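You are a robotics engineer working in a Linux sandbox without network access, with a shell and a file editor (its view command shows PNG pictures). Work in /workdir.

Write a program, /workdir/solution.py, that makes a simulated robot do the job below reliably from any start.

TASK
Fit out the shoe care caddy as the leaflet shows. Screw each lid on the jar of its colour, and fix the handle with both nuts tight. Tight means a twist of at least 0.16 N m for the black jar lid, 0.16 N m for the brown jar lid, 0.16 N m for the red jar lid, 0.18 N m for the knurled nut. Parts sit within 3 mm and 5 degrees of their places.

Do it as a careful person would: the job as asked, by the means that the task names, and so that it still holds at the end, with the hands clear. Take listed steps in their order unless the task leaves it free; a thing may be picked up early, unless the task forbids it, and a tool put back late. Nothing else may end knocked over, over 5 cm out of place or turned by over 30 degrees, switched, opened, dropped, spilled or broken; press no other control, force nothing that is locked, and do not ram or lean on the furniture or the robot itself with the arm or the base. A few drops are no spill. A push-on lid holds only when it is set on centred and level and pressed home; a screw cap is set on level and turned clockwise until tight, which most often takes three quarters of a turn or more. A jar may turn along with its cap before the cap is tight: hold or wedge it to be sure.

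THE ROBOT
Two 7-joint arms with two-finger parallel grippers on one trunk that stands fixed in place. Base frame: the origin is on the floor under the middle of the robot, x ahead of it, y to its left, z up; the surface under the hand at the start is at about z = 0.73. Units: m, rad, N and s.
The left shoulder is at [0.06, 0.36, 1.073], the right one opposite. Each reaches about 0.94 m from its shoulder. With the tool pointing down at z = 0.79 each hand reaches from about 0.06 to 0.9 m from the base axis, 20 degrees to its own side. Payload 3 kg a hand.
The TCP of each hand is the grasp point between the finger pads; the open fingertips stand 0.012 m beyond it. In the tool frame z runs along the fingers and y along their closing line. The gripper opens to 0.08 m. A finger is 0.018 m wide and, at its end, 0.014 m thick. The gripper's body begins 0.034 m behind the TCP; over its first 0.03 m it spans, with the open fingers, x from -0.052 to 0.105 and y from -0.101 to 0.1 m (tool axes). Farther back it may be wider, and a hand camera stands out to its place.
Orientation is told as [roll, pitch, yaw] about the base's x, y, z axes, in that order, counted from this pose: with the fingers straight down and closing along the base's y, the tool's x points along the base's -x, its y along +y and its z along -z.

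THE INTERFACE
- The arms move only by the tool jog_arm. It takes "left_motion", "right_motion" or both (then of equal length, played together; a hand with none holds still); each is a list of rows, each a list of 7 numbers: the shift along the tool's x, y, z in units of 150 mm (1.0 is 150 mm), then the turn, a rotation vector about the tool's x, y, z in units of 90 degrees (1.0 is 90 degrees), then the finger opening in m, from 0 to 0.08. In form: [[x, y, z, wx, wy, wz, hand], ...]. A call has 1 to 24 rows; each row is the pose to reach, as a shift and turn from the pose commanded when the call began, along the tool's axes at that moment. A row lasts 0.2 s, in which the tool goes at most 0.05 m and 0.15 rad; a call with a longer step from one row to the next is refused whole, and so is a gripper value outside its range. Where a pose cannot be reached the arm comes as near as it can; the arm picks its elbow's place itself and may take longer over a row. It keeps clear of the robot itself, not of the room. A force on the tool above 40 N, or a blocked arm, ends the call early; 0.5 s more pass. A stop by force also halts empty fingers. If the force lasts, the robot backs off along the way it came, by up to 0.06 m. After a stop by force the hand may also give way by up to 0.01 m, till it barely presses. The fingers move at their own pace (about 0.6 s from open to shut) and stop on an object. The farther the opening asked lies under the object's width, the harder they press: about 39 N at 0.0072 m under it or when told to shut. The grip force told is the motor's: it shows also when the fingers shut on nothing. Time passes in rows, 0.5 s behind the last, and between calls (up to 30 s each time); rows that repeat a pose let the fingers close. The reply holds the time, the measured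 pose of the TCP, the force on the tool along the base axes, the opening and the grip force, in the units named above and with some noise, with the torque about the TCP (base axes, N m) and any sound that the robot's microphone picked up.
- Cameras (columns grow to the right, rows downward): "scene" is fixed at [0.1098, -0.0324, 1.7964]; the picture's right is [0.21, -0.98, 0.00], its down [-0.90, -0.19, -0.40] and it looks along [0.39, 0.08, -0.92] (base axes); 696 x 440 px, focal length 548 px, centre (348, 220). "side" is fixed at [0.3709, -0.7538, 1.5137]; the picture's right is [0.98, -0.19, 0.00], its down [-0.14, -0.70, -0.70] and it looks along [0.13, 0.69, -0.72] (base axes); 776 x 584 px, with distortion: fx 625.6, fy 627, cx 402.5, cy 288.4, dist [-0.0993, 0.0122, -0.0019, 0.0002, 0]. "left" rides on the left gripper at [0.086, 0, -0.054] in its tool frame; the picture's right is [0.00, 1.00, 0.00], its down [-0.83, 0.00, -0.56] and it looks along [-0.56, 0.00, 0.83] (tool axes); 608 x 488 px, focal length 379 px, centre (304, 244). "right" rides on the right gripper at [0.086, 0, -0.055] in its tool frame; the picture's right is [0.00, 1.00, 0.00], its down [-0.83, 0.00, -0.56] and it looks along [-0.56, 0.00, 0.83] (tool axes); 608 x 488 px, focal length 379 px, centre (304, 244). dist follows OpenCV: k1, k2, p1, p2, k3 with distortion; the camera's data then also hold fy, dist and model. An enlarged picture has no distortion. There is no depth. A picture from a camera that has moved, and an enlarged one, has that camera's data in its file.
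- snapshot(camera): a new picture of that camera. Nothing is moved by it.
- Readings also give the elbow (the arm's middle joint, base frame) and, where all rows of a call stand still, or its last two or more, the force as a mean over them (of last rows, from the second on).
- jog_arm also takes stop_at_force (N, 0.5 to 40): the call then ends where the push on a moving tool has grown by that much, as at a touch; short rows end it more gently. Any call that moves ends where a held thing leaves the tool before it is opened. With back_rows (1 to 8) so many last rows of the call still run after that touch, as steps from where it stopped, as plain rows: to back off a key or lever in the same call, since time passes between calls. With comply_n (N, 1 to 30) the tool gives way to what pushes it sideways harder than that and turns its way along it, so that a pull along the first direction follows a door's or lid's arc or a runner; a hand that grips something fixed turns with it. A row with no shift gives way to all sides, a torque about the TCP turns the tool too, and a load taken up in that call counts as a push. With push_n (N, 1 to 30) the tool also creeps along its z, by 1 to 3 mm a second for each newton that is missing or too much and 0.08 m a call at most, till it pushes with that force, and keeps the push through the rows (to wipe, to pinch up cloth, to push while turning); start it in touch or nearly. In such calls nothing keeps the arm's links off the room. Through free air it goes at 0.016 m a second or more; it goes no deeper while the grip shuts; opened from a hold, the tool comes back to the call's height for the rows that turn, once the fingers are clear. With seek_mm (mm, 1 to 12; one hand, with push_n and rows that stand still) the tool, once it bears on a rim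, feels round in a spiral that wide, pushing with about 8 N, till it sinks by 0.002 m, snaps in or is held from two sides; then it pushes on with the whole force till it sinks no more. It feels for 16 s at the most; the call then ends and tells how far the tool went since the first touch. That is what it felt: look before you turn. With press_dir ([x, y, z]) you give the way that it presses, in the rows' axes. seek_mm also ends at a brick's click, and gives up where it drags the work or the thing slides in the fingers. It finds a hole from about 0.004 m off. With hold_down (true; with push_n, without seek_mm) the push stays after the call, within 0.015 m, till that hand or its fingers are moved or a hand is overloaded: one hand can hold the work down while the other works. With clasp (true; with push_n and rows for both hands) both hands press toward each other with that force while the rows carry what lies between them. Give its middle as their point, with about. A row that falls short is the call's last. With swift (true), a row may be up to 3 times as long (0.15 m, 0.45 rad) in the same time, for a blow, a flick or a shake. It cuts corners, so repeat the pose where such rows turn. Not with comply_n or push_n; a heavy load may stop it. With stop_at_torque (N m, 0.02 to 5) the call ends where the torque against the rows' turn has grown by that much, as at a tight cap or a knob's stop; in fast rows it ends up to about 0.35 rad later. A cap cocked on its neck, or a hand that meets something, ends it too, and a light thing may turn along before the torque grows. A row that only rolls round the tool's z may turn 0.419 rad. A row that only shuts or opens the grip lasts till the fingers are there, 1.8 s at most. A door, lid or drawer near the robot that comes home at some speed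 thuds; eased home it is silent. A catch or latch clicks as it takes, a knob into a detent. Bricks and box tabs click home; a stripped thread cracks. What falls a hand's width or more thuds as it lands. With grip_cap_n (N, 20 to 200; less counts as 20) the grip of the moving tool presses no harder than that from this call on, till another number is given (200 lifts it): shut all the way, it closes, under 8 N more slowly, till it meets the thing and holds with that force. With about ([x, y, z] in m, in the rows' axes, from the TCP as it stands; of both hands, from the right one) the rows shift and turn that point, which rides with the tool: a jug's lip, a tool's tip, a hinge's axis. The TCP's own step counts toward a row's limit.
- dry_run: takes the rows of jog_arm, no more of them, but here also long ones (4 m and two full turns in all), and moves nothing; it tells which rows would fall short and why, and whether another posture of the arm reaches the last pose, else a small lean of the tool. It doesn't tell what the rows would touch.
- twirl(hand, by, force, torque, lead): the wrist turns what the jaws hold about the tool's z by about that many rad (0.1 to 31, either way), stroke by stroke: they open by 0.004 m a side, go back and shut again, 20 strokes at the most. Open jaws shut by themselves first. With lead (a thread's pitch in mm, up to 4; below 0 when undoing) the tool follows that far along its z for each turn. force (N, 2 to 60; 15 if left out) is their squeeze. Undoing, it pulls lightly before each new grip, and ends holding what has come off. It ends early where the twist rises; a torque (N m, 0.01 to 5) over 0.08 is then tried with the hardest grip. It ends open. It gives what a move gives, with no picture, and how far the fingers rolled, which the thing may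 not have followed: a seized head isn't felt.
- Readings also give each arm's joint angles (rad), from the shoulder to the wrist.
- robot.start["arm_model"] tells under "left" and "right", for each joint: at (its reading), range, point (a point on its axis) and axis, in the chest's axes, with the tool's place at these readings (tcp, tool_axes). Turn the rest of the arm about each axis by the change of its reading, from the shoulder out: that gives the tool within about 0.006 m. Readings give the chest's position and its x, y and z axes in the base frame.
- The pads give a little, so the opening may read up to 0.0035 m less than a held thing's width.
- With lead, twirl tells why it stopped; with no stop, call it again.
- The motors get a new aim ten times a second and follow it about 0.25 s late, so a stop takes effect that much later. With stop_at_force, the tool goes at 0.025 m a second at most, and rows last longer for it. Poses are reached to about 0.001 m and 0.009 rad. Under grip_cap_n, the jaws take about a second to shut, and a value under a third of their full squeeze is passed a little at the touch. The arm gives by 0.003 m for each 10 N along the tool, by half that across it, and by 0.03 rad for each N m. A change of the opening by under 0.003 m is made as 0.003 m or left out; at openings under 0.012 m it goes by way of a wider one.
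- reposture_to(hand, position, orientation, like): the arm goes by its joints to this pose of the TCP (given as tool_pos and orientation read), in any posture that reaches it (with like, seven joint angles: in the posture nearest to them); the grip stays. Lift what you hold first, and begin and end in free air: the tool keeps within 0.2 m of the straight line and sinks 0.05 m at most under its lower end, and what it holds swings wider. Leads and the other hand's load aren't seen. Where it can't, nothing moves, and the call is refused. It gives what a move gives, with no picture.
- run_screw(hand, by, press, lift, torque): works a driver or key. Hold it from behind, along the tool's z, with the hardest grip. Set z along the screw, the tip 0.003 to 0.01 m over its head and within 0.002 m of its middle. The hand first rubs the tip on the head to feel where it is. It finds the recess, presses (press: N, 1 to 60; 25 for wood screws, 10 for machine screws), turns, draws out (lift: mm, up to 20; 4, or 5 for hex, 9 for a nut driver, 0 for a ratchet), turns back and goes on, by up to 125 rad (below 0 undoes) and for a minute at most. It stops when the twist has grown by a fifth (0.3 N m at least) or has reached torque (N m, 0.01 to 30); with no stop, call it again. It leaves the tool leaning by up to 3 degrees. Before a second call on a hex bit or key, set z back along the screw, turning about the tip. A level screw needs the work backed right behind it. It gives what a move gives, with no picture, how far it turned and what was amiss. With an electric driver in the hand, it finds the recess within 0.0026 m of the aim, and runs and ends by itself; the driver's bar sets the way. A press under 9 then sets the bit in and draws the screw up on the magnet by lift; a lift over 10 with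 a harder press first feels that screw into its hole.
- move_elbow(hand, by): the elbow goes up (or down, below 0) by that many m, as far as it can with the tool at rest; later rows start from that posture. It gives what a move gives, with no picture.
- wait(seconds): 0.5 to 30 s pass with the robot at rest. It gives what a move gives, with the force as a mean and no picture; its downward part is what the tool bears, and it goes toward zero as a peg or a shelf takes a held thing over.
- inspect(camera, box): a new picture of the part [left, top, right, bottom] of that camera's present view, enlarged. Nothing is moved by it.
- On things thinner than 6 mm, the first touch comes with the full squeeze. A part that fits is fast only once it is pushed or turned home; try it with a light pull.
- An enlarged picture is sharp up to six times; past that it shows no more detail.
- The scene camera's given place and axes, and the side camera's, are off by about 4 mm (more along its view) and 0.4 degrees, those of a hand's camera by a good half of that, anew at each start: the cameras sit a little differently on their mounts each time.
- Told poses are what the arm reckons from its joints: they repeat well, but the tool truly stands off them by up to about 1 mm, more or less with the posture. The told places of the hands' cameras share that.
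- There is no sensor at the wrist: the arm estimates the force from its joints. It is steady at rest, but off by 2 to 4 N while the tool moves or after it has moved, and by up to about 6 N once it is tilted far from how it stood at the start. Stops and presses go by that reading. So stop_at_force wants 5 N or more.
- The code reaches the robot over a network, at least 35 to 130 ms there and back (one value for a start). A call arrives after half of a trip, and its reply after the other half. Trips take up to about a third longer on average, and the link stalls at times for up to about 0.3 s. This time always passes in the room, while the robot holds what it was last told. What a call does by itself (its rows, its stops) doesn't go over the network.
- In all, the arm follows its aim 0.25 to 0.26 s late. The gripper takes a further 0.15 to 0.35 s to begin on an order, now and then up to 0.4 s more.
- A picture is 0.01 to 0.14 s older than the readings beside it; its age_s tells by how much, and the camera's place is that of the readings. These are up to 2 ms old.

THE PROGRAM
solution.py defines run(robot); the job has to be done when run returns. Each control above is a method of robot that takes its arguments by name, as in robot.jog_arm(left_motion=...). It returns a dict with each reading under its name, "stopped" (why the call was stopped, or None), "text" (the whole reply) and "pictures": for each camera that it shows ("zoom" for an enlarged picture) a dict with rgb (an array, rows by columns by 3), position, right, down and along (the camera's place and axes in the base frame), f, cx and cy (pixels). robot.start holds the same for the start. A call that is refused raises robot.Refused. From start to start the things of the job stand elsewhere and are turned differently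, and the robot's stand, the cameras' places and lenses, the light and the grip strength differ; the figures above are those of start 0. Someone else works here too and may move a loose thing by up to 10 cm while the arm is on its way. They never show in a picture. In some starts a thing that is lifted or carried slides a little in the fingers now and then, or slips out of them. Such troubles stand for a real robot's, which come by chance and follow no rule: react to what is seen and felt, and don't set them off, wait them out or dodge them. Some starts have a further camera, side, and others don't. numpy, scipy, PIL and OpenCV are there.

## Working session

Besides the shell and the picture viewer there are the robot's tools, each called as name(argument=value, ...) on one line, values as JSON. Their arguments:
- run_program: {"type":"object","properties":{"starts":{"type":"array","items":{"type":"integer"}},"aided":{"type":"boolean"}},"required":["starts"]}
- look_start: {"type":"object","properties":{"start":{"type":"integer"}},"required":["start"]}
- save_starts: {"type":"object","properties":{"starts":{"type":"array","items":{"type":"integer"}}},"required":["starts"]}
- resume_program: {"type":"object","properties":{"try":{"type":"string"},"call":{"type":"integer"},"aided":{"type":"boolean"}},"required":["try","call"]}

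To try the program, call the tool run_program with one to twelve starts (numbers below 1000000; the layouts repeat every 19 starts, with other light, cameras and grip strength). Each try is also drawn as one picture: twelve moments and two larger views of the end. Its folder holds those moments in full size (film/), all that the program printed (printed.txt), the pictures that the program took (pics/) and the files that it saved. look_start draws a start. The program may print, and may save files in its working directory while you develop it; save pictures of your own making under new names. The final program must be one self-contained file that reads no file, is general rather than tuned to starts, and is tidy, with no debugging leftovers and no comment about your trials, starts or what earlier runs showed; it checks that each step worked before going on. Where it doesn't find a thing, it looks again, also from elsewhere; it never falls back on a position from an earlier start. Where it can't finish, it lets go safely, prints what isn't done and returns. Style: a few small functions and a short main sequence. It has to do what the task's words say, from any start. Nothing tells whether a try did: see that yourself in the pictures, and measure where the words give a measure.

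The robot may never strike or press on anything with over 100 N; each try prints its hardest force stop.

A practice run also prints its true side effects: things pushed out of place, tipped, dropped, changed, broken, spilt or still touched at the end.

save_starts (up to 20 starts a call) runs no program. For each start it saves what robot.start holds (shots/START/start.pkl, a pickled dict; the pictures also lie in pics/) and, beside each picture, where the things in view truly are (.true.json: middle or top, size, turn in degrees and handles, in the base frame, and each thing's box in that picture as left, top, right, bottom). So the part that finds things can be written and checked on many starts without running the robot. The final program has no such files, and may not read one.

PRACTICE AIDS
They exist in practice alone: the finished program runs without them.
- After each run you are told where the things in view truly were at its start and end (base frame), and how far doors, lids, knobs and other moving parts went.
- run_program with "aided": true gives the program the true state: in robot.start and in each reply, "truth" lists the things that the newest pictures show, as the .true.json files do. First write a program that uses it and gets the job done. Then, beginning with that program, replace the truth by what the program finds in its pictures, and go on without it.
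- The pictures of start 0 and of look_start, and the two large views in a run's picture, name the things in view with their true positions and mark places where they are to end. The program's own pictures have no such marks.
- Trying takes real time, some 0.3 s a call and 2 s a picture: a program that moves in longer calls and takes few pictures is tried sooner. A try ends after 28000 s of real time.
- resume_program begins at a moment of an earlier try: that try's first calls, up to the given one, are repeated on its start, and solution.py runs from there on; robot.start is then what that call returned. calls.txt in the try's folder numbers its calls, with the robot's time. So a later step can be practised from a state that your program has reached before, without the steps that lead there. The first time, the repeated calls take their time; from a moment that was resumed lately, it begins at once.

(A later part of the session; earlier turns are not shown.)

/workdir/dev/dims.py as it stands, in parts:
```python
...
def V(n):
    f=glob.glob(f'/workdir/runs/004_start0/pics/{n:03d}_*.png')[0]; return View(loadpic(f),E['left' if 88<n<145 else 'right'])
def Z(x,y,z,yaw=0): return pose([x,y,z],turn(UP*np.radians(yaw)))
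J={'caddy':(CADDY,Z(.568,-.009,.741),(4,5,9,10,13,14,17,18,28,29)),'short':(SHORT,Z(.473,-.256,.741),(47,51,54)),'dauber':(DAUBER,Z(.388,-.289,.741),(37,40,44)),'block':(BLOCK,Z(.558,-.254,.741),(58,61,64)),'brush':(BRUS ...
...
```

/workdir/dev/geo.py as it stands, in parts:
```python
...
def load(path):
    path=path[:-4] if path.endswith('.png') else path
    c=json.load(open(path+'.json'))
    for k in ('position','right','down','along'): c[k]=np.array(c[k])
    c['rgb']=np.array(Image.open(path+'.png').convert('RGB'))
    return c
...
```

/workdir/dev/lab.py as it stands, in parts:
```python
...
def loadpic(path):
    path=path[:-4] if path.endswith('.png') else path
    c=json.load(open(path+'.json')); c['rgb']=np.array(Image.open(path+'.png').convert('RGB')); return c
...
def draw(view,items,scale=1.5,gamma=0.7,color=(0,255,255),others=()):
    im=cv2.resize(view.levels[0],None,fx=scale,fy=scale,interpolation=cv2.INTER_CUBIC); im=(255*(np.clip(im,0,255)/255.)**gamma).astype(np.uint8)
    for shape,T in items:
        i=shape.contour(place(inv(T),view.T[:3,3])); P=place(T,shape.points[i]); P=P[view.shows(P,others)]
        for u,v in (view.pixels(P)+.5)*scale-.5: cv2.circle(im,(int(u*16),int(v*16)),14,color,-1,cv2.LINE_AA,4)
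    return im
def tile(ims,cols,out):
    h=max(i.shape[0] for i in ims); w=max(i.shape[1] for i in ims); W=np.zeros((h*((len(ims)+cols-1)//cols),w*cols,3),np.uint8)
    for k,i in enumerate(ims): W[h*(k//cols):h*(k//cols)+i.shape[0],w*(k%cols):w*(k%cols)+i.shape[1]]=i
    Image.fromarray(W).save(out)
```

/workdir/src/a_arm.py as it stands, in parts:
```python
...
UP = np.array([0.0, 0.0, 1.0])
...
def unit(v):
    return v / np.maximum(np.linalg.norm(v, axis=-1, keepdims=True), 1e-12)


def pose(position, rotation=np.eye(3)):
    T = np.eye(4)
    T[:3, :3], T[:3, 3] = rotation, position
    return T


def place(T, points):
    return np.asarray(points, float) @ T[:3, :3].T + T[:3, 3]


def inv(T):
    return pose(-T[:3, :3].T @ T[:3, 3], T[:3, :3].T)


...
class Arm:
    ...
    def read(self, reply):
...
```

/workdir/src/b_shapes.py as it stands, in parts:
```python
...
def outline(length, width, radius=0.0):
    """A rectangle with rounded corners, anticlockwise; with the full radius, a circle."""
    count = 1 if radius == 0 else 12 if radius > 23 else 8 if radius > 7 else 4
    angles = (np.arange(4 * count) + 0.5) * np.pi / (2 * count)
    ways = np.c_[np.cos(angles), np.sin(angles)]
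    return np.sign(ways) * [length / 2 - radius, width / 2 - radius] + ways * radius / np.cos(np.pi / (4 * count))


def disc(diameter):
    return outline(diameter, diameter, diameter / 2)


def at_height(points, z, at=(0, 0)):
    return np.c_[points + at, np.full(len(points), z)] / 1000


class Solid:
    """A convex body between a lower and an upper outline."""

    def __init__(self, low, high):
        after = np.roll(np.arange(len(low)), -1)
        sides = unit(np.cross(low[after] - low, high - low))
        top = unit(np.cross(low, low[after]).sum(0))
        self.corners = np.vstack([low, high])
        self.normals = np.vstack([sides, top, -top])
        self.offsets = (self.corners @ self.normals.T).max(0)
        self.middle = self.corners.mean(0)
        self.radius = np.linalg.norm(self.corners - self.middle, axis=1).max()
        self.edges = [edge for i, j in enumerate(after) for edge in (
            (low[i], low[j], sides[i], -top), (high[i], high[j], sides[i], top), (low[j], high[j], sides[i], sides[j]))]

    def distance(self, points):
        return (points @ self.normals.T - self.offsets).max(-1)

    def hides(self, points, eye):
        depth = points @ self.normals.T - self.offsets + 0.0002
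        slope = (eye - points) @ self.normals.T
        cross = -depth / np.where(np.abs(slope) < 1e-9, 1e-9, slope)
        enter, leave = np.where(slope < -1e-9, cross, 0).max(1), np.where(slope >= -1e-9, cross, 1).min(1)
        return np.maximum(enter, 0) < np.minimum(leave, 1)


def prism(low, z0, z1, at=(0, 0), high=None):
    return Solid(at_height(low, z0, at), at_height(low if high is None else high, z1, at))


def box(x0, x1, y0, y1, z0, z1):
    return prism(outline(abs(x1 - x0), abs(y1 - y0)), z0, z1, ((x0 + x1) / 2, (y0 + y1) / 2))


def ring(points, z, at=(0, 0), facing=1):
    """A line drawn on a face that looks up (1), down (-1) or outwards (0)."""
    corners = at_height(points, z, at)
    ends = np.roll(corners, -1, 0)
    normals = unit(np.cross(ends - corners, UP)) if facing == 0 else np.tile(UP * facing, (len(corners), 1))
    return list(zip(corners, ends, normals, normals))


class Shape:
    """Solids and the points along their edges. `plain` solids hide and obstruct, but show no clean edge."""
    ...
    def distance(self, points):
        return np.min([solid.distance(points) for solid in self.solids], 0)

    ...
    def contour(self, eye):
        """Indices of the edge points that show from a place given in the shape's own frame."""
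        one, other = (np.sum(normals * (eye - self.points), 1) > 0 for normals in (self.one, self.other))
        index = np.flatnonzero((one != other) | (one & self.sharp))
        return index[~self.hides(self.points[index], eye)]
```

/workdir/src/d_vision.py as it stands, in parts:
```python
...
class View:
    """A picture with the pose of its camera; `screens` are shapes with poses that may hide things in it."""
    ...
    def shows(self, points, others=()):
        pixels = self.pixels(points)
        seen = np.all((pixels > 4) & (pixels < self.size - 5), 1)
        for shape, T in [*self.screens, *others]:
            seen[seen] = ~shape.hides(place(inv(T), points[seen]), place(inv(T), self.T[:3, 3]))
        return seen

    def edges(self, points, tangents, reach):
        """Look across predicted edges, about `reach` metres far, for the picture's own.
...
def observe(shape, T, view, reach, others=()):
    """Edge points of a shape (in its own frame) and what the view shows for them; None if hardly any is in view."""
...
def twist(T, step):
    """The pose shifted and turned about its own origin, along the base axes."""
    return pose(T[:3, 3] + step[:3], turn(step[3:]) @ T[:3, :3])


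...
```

View /workdir/pics/a.png

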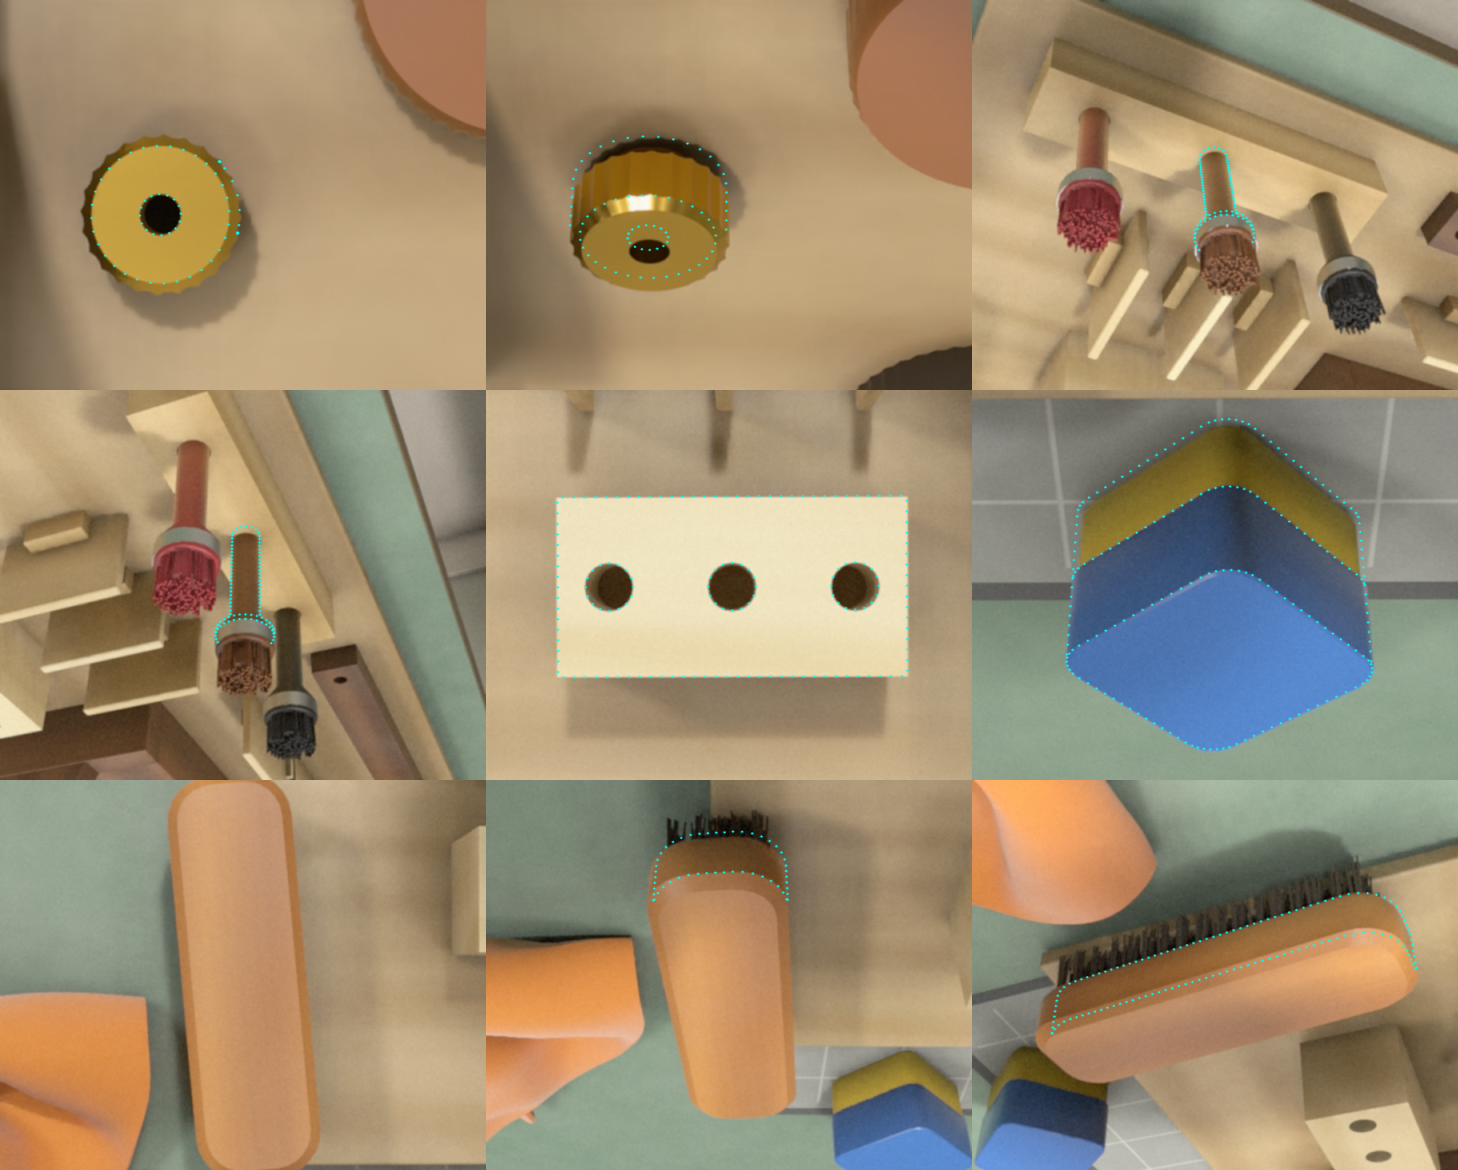

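```bash
cd /workdir/dev && python3 - <<'EOF'
t=open('/workdir/src/b_shapes.py').read()
a=t.index('class Solid:'); b=t.index('    def distance(self, points):\n        return (points')
t=t[:a]+'''class Solid:
    """A convex body through outlines that lie one over the other."""

    def __init__(self, *levels):
        after = np.roll(np.arange(len(levels[0])), -1)
        bands = [unit(np.cross(low[after] - low, high - low)) for low, high in zip(levels, levels[1:])]
        faces = [np.tile(-UP, (len(after), 1)), *bands, np.tile(UP, (len(after), 1))]
        self.corners = np.vstack(levels)
        self.normals = np.unique(np.vstack(faces).round(5), axis=0)
        self.offsets = (self.corners @ self.normals.T).max(0)
        self.middle = self.corners.mean(0)
        self.radius = np.linalg.norm(self.corners - self.middle, axis=1).max()
        self.edges = [edge for level, under, over in zip(levels, faces, faces[1:]) for edge in zip(level, level[after], under, over)]
        self.edges += [edge for low, high, band in zip(levels, levels[1:], bands)
                       for edge in zip(low[after], high[after], band, band[after])]

'''+t[b:]
t=t.replace('''def prism(low, z0, z1, at=(0, 0), high=None):
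    return Solid(at_height(low, z0, at), at_height(low if high is None else high, z1, at))
''','''def prism(low, z0, z1, at=(0, 0), high=None):
    return Solid(at_height(low, z0, at), at_height(low if high is None else high, z1, at))


def turned(*profile):
    """A round body from pairs of diameter and height."""
    return Solid(*(at_height(disc(profile[1][0]) * diameter / profile[1][0], z) for diameter, z in profile))
''')
open('/workdir/src/b_shapes.py','w').write(t)
EOF
cat > dims3.py <<'EOF'
from dims import *
def tune(name,make,par,T,ns,spread=(.005,.005,.0002,.003,.003,.1),others=(),wide=2.0):
    vs=[V(n) if isinstance(n,int) else n for n in ns]; sh=make(**par); G=T; T,s=fit(sh,T,vs,0.002,spread,others)
    def score(p,T,sig):
        sh=make(**p); tot=0
        for v in vs:
            o=observe(sh,T,v,max(sig,.0004),others)
            if o: d=o[3]*place(inv(v.T)@T,o[0])[:,2]/v.f; tot+=np.sum(o[2]*np.exp(-.5*(d/sig)**2)-.2)
        return tot
    for rng,sig in ((wide,.0004),(1.0,.0003),(.5,.0002),(.2,.0002)):
        for k in par:
            c=par[k]+np.linspace(-rng,rng,9); par[k]=round(float(c[np.argmax([score({**par,k:x},T,sig) for x in c])]),2)
        G=T.copy() if spread[2]>.001 else pose([*T[:2,3],G[2,3]],T[:3,:3]); T,s=fit(make(**par),G,vs,0.0008,spread,others)
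    print(name,par,T[:3,3],round(s,2)); return [draw(v,[(make(**par),T)],1,others=others) for v in vs[:3]]
def nut(D,c,t,h,H): return Shape([turned((t,0),(D,c),(D,H-c),(t,H))],[ring(disc(h),H)],spacing=.002)
def dauber(S,F,f0,f1): return Shape([prism(disc(S),0,f0-5),prism(disc(F),f0,f1)],plain=[prism(disc(20),f1,96)],spacing=.002)
def block(a,b,h,p,H): return Shape([prism(outline(a,b),0,H)],[ring(disc(h),H,(0,y)) for y in (-p,0,p)])
def brush(a,b,r,z0,z1,c,H): return Shape([Solid(at_height(outline(a,b,r),z0),at_height(outline(a,b,r),z1),at_height(outline(a-2*c,b-2*c,r-c),H))],[],[prism(outline(38,140,10),0,z0)])
def jar(D,f,l0,l1,N,I,H,s): return Shape([turned((D-3,0),(D,1.5),(D,s)),prism(disc(N),s,H)],[ring(disc(I),H),ring(disc(D),l0,facing=0),ring(disc(D),l1,facing=0)])
def lid(D,B,H): return Shape([turned((B,0),(D,H))])
def short(a,b,H): return Shape([prism(outline(a,b),0,H)],spacing=.002)
if __name__=='__main__':
    ims=[]
    ims+=tune('nut',nut,dict(D=25.5,c=1.8,t=22.3,h=6.6,H=15.5),Z(.5794,.1767,.7417),(111,114))[1:]
    ims+=tune('dauber',dauber,dict(S=12,F=23.8,f0=71,f1=77),Z(.3888,-.2885,.742),J['dauber'][2],others=[(Shape([box(-14,14,-75,75,0,25)]),Z(.3888,-.2885,.742))])[1:]
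    ims+=tune('block',block,dict(a=50,b=96,h=13,p=34,H=44),Z(.5586,-.2541,.742),J['block'][2],wide=1)[1:2]
    ims+=tune('brush',brush,dict(a=48,b=156,r=18,z0=24,z1=41,c=4,H=45),Z(.5882,-.3902,.742,95),J['brush'][2])
    ims+=tune('jar',jar,dict(D=54.8,f=0,l0=3.5,l1=32.7,N=49,I=43.6,H=50,s=36),Z(.5284,.347,.7417),J['jar'][2],wide=1)[1:2]
    ims+=tune('lid',lid,dict(D=54.5,B=55.5,H=14),Z(.5392,.2359,.7417),J['lid'][2],wide=1)[1:2]
    tune('short',short,dict(a=63,b=5.3,H=44),Z(.4728,-.2562,.742),J['short'][2],wide=.5)
    tile([cv2.resize(i,None,fx=.8,fy=.8,interpolation=cv2.INTER_AREA) for i in ims],3,'/workdir/pics/a.png')
EOF
python3 dims3.py
```

```text
nut {'D': 25.43, 'c': 1.23, 't': 22.05, 'h': 6.55, 'H': 15.55} [0.5794 0.1768 0.7418] 0.81
dauber {'S': 12.12, 'F': 21.85, 'f0': 72.0, 'f1': 80.05} [ 0.3888 -0.2886  0.742 ] 0.69
block {'a': 50.2, 'b': 97.7, 'h': 13.3, 'p': 34.4, 'H': 44.05} [ 0.5586 -0.254   0.7422] 0.78
brush {'a': 48.25, 'b': 155.9, 'r': 17.38, 'z0': 21.62, 'z1': 39.5, 'c': 4.12, 'H': 45.12} [ 0.5886 -0.3903  0.7422] 0.56
jar {'D': 54.6, 'f': -2.7, 'l0': 2.05, 'l1': 32.63, 'N': 49.1, 'I': 43.65, 'H': 49.95, 's': 35.67} [0.5284 0.347  0.7417] 0.75
lid {'D': 54.0, 'B': 56.33, 'H': 13.83} [0.5394 0.2357 0.7418] 0.86
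short {'a': 63.0, 'b': 5.37, 'H': 44.0} [ 0.4728 -0.2562  0.742 ] 0.71
```

View /workdir/pics/a.png

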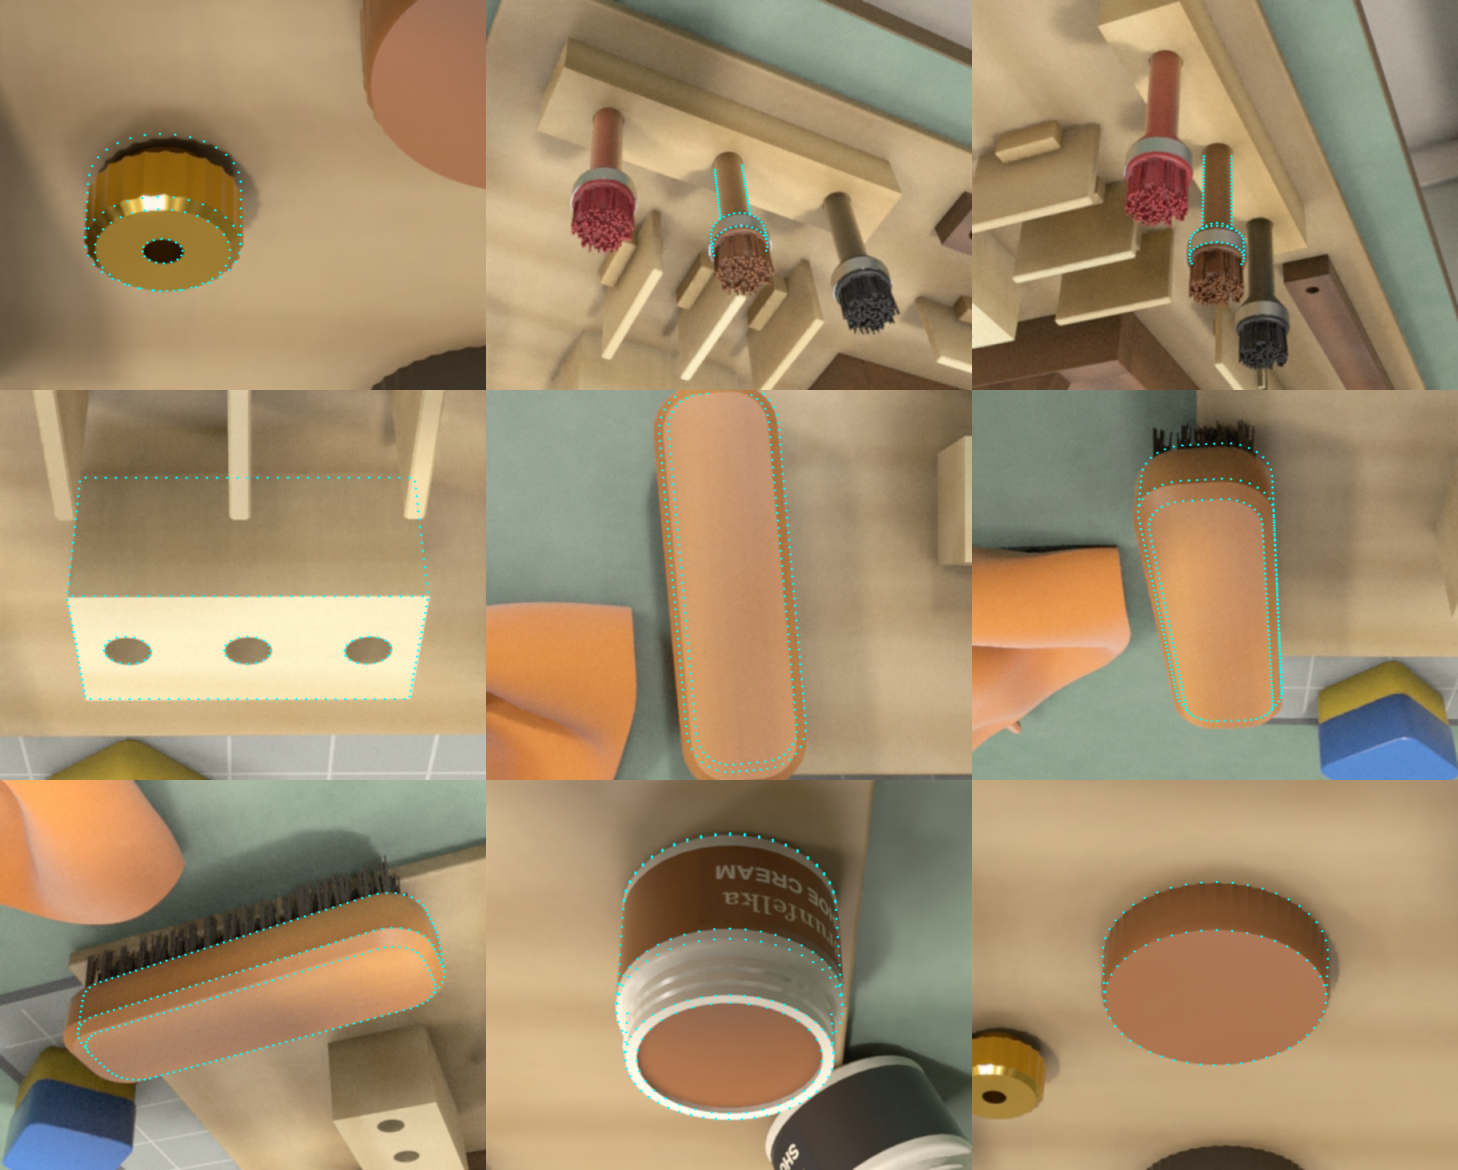

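```bash
cd /workdir/dev && cat > dims4.py <<'EOF'
from dims3 import *
def nut(D,c,t,h,H,k): return Shape([turned((D,k),(D,H-c),(t,H))],[ring(disc(h),H)],spacing=.002)
def jar(l0,f): return Shape([turned((51,0),(54.7,f),(54.7,35.7)),prism(disc(49),35.7,50)],[ring(disc(43.6),50),ring(disc(54.7),l0,facing=0),ring(disc(54.7),32.6,facing=0)])
def caddy(X,Y,Xi,Yi,H,w0,w1,w2,z1,PH,SY,SH,SD,c,g,RH,ry,rg,RW):
    solids=[box(7.3,Xi,30.5,35.5,8,39.5)]; plain=[box(-X,X,-Y,Y,0,8)]; t=Y-Yi
    for side in (-1,1):
        end=(0,side*(Y+Yi)/2)
        solids+=[box(side*Xi,side*X,-Yi,Yi,0,H),prism(outline(2*X,t),0,H,end),prism(outline(w0,t),H,z1,end,outline(w1,t)),prism(outline(w1,t),z1,PH,end,outline(w2,t)),prism(disc(SD),PH,SH,(0,side*SY))]
        solids+=[box(x-RW/2,x+RW/2,side*(Yi-4),side*Yi,8,RH) for x in (c-g,c+g)]
    solids+=[box(-Xi,-Xi+4,y+rib-RW/2,y+rib+RW/2,8,RH) for y in (-ry,0,ry) for rib in (-rg,rg)]
    return Shape(solids,plain=plain,spacing=.004)
def handle(a,b,h,p,H): return Shape([prism(outline(a,b),0,H)],[ring(disc(h),H,(0,y)) for y in (-p,p)])
def long(a,b,H,ry,rg,RW,RD,RH,R0): return Shape([prism(outline(a,b),0,H)]+[box(-a/2-RD,-a/2,y+rib-RW/2,y+rib+RW/2,R0,RH) for y in (-ry,0,ry) for rib in (-rg,rg)],spacing=.002)
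def W(n): return View(loadpic(glob.glob(f'/workdir/runs/003_start0/pics/{n:03d}_*.png')[0]),E['right'])
if __name__=='__main__':
    ims=[]
    tune('nut',nut,dict(D=25.5,c=1.3,t=22.1,h=6.6,H=15.5,k=4.5),Z(.5794,.1767,.7417),(111,114))
    ims+=tune('brush',brush,dict(a=48,b=162,r=18,z0=23,z1=40,c=4,H=45),Z(.591,-.3902,.742,95),J['brush'][2])[2:]
    tune('jar',jar,dict(l0=5.5,f=2),Z(.5284,.347,.7417),J['jar'][2],wide=1)
    tune('handle',handle,dict(a=26,b=311,h=8,p=143.5,H=14),Z(.3853,-.009,.742),[W(n) for n in (23,24,19,11)],wide=2)
    ims+=tune('long',long,dict(a=5.2,b=270,H=44,ry=69,rg=4.4,RW=3,RD=4,RH=32,R0=5),Z(.443,-.009,.742),[W(n) for n in (15,16,23,24)],wide=3)[:2]
    r=tune('caddy',caddy,dict(X=71.3,Y=151.3,Xi=62.5,Yi=135.5,H=40,w0=64,w1=36,w2=30,z1=80,PH=118,SY=143.5,SH=143,SD=6,c=4.2,g=4.4,RH=38,ry=69,rg=4.4,RW=3),Z(.569,-.009,.742),[V(n) for n in (4,28,29,5,9,10,13,14,17,18,22,23,33,34)]+[W(12),W(14),W(20),W(22)],wide=3)
    tile(ims+r,3,'/workdir/pics/a.png')
EOF
time python3 dims4.py
```

```text
nut {'D': 25.55, 'c': 1.3, 't': 21.98, 'h': 6.6, 'H': 15.55, 'k': 5.05} [0.5795 0.1768 0.7418] 0.86
brush {'a': 48.93, 'b': 162.62, 'r': 18.25, 'z0': 22.6, 'z1': 40.43, 'c': 3.88, 'H': 45.0} [ 0.5917 -0.3906  0.7423] 0.67
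jar {'l0': 5.65, 'f': 2.25} [0.5283 0.347  0.7417] 0.76
handle {'a': 26.0, 'b': 310.5, 'h': 6.95, 'p': 144.6, 'H': 14.0} [ 0.3856 -0.0093  0.742 ] 0.61
long {'a': 5.25, 'b': 271.27, 'H': 43.88, 'ry': 70.45, 'rg': 4.73, 'RW': 3.0, 'RD': 6.38, 'RH': 31.95, 'R0': 2.8} [ 0.4428 -0.0102  0.7419] 0.5
caddy {'X': 72.17, 'Y': 156.0, 'Xi': 63.12, 'Yi': 138.3, 'H': 39.0, 'w0': 66.55, 'w1': 35.23, 'w2': 28.8, 'z1': 77.65, 'PH': 119.92, 'SY': 145.22, 'SH': 142.3, 'SD': 5.83, 'c': 1.85, 'g': 4.53, 'RH': 40.3, 'ry': 66.9, 'rg': -0.02, 'RW': 3.12} [ 0.5711 -0.0082  0.7417] 0.5
real	2m10.180s
user	2m10.077s
sys	0m0.108s
```

```bash
cd /workdir/dev && cat > lsq.py <<'EOF'
from lab import *
def lsq(name,make,par,T,vs,fixz=True,reaches=(.002,.0015,.001,.001,.0007,.0005,.0005),others=(),sig=2.0,quiet=False):
    par=dict(par); p0=dict(par); keys=list(par)
    for reach in reaches:
        sh=make(**par); D=[]
        for k in keys:
            for h in (.02,-.02,.005,-.005,.001):
                s2=make(**{**par,k:par[k]+h})
                if len(s2.points)==len(sh.points): D.append((s2.points-sh.points)/h); break
            else: D.append(0*sh.points)
        D=np.stack(D,-1); A=[];b=[];w=[]
        for v in vs:
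            i=sh.contour(place(inv(T),v.T[:3,3])); i=i[v.shows(place(T,sh.points[i]),others)]
            if len(i)<6: continue
            P=place(T,sh.points[i]); pl,plain,_=v.edges(P,sh.tangents[i]@T[:3,:3].T,reach); pl=pl@v.T[:3,:3].T
            A.append(np.c_[pl,np.cross(P-T[:3,3],pl),np.einsum('ni,nik->nk',pl@T[:3,:3],D[i])]); b.append(np.sum(pl*(P-v.T[:3,3]),1))
            w.append(plain/np.hypot(.5*place(inv(v.T),P)[:,2]/v.f,.00012)**2)
        A=np.vstack(A);b=np.hstack(b);w=np.hstack(w); x=np.zeros(A.shape[1])
        prior=np.r_[1e2,1e2,1e12 if fixz else 1e2,1e9,1e9,1,np.full(len(keys),1/sig**2)]; g=np.r_[np.zeros(6),[par[k]-p0[k] for k in keys]]
        for _ in range(8):
            r=b+A@x; ww=w/(1+(r/(.6*reach))**2)**2; H=A.T@(A*ww[:,None])+np.diag(prior); x=-np.linalg.solve(H,A.T@(ww*b)+prior*g)
        T=twist(T,x[:6]); par={k:par[k]+d for k,d in zip(keys,x[6:])}
    if not quiet: print(name,{k:round(float(v),2) for k,v in par.items()},T[:3,3],'med',round(np.median(abs(r))*1000,2))
    return par,T
EOF
cat > dims5.py <<'EOF'
from dims4 import *
from lsq import lsq
vs=[V(n) for n in (4,28,29,5,9,10,13,14,17,18,22,23,33,34)]
p,T=lsq('caddy',caddy,dict(X=71.3,Y=151.3,Xi=62.5,Yi=135.5,H=40,w0=66,w1=35,w2=30,z1=78,PH=118,SY=144,SH=142,SD=6,c=4.2,g=4.4,RH=38,ry=69,rg=4.4,RW=3),Z(.569,-.009,.7415),vs)
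ims=[draw(v,[(caddy(**p),T)],1.5) for v in (vs[0],vs[3],vs[1],vs[2])]
tile(ims,2,'/workdir/pics/a.png')
EOF
time python3 dims5.py
```

```text
caddy {'X': 74.35, 'Y': 151.38, 'Xi': 65.31, 'Yi': 136.81, 'H': 39.76, 'w0': 64.73, 'w1': 39.98, 'w2': 31.44, 'z1': 71.32, 'PH': 121.25, 'SY': 144.06, 'SH': 144.43, 'SD': 6.55, 'c': 4.06, 'g': 4.55, 'RH': 37.74, 'ry': 71.91, 'rg': 3.04, 'RW': 3.0} [ 0.5686 -0.0082  0.7415] med 0.2
real	0m11.693s
user	0m12.469s
sys	0m0.136s
```

View /workdir/pics/a.png

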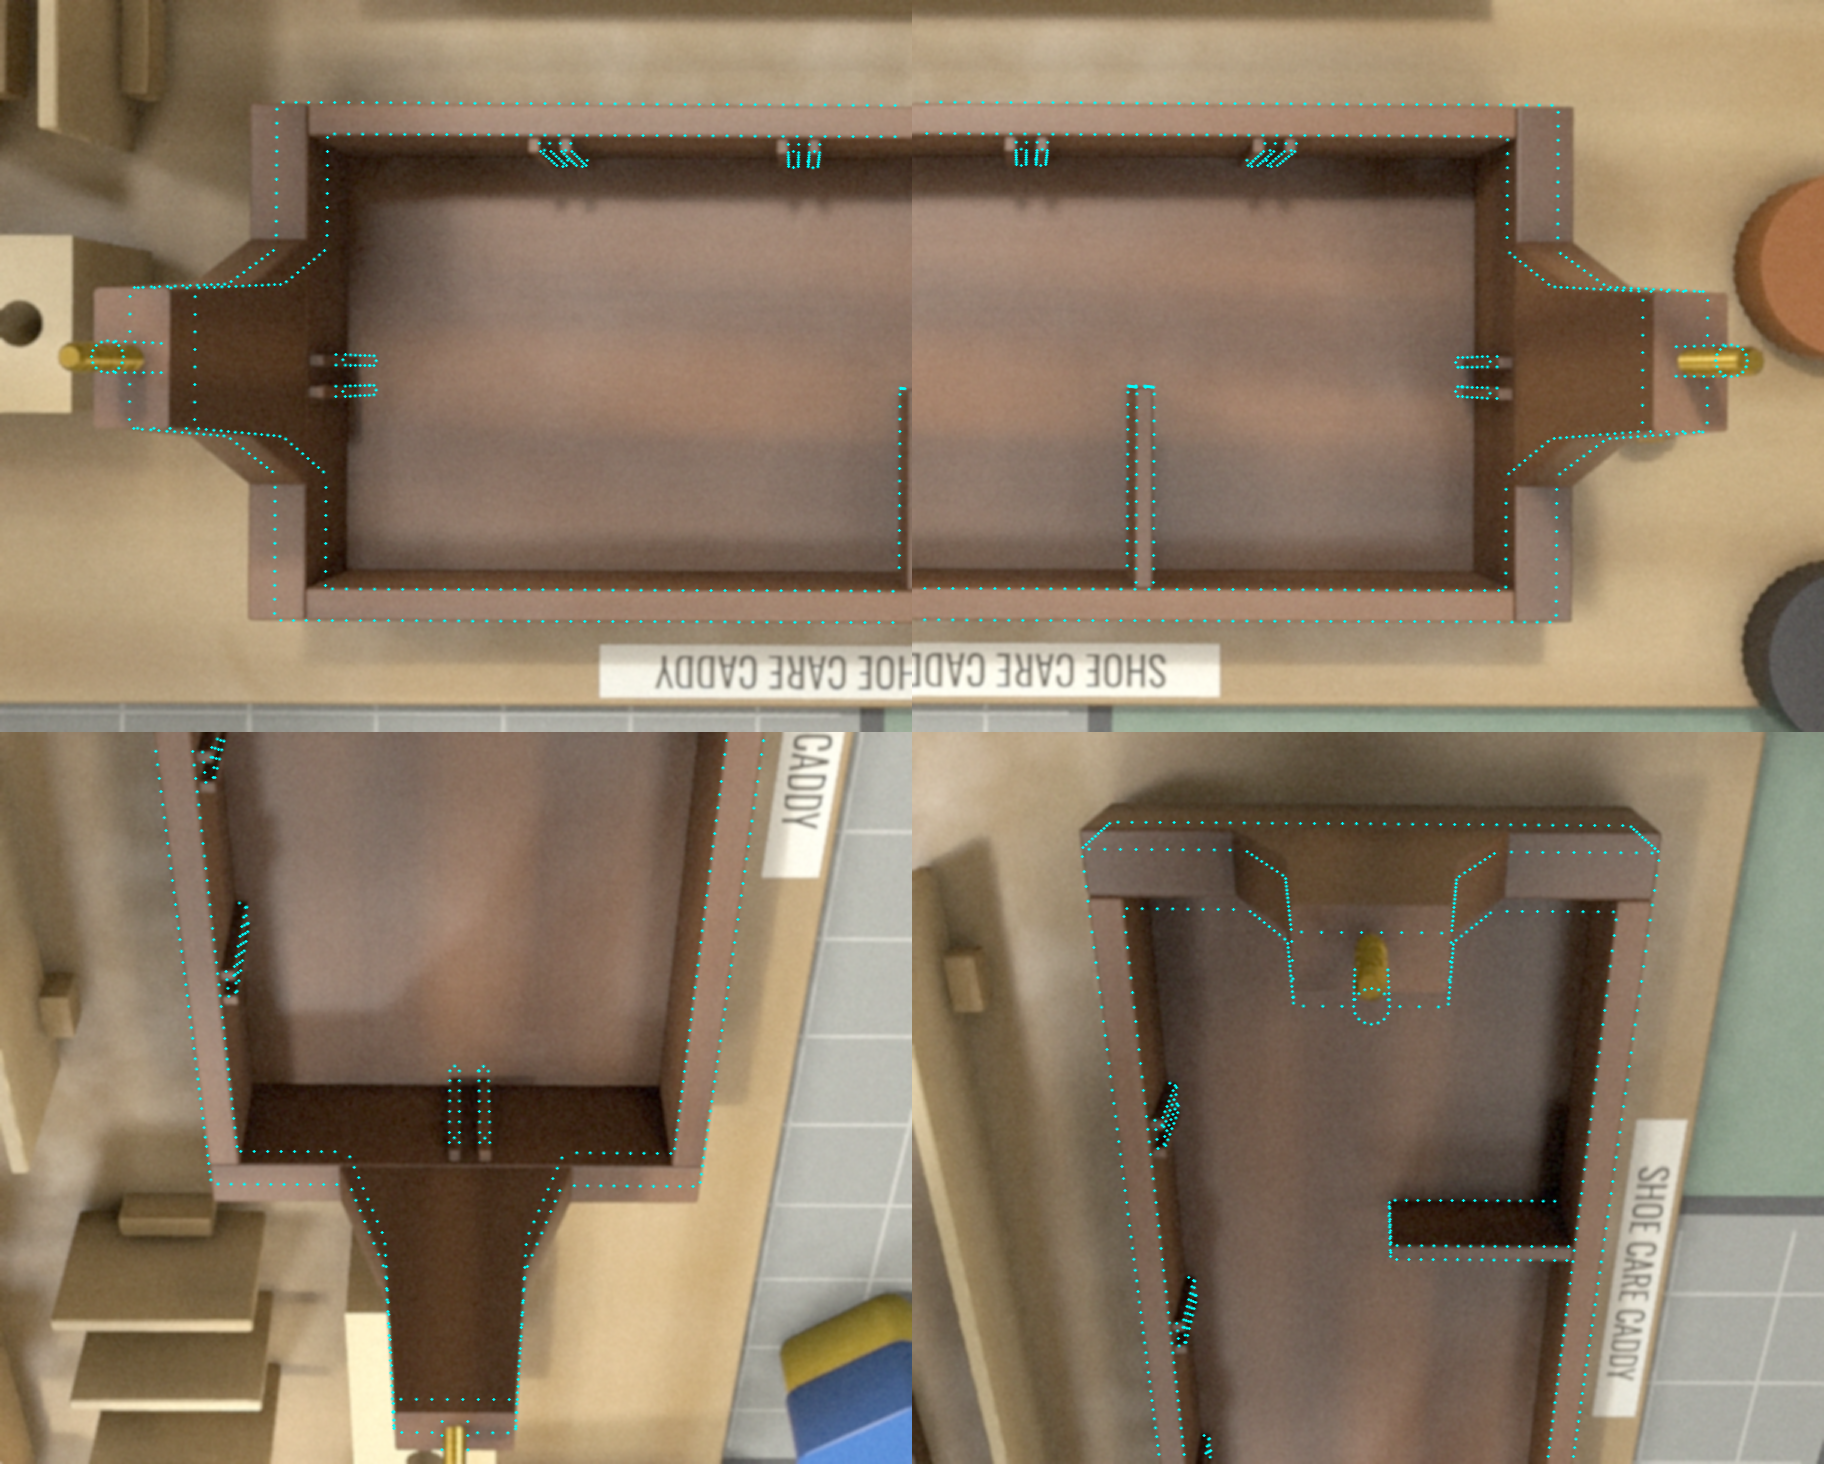

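```bash
cd /workdir/dev && python3 - <<'EOF'
from lab import *
print(np.load('e_right0.npy')*1000); E=pickle.load(open('e_cal.pkl','rb'))
for k,v in E.items(): print(k,v*1000)
for n in ('003_right','004_zoom','058_zoom','090_zoom'):
    c=loadpic('/workdir/runs/004_start0/pics/'+n); print({k:v for k,v in c.items() if k!='rgb'})
log,_=pickle.load(open('/workdir/runs/005_start0/cal.pkl','rb')); print({k:v for k,v in log[0][2].items() if k!='rgb'})
EOF
```

```text
[ -1.5511   0.839  -12.0358   1.7059   0.9706  -5.2458]
(0, 'right') [-0.8084  0.9287  2.7503  1.4331 -1.4027 -1.2259]
(0, 'left') [ 0.4859 -1.1318 -0.3466 -4.3565 -1.5931 -2.2808]
(1, 'right') [-1.3175 -0.9969  2.1601  2.8235  3.814   3.4632]
(1, 'left') [ 0.5196 -1.8564  1.5341 -3.2697 -2.3533 -0.1373]
(5, 'right') [ 1.435   0.3588 -0.5714 -2.3503  2.0044 -1.1972]
(5, 'left') [ 0.5876  0.003  -0.2549  2.3047 -0.914   2.8289]
(10, 'right') [-0.361  -1.0165 -1.231  -0.5274 -4.7081 -5.239 ]
(10, 'left') [-0.5349  0.0053 -2.9158 -0.1062  1.4983 -0.0546]
{'position': [0.5705, -0.0091, 1.1402], 'right': [-0.0032, 1.0, 0.002], 'down': [1.0, 0.0032, 0.001], 'along': [0.001, 0.002, -1.0], 'f': 379.3, 'cx': 304.0, 'cy': 244.0, 'age_s': 0.031}
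{'position': [0.5705, -0.0092, 1.1405], 'right': [-0.003, 1.0, 0.0023], 'down': [1.0, 0.003, 0.0011], 'along': [0.0011, 0.0023, -1.0], 'f': 861.2, 'cx': 532.1, 'cy': 248.2, 'age_s': 0.035}
{'position': [0.559, -0.2536, 1.124], 'right': [0.0039, 1.0, -0.0073], 'down': [1.0, -0.0038, 0.0046], 'along': [0.0046, -0.0073, -1.0], 'f': 1567.2, 'cx': 294.3, 'cy': 255.4, 'age_s': 0.015}
{'position': [0.5269, 0.3475, 1.1079], 'right': [0.0032, 1.0, 0.0012], 'down': [1.0, -0.0032, 0.0046], 'along': [0.0046, 0.0012, -1.0], 'f': 1731.4, 'cx': 308.3, 'cy': 251.5, 'age_s': 0.027}
{'position': array([ 0.4338, -0.0096,  1.0545]), 'right': array([-0.0009,  1.    , -0.0008]), 'down': array([0.8264, 0.0012, 0.5631]), 'along': array([ 0.5631, -0.0002, -0.8264]), 'f': 379.3, 'cx': 304.0, 'cy': 244.0, 'age_s': 0.03}
```

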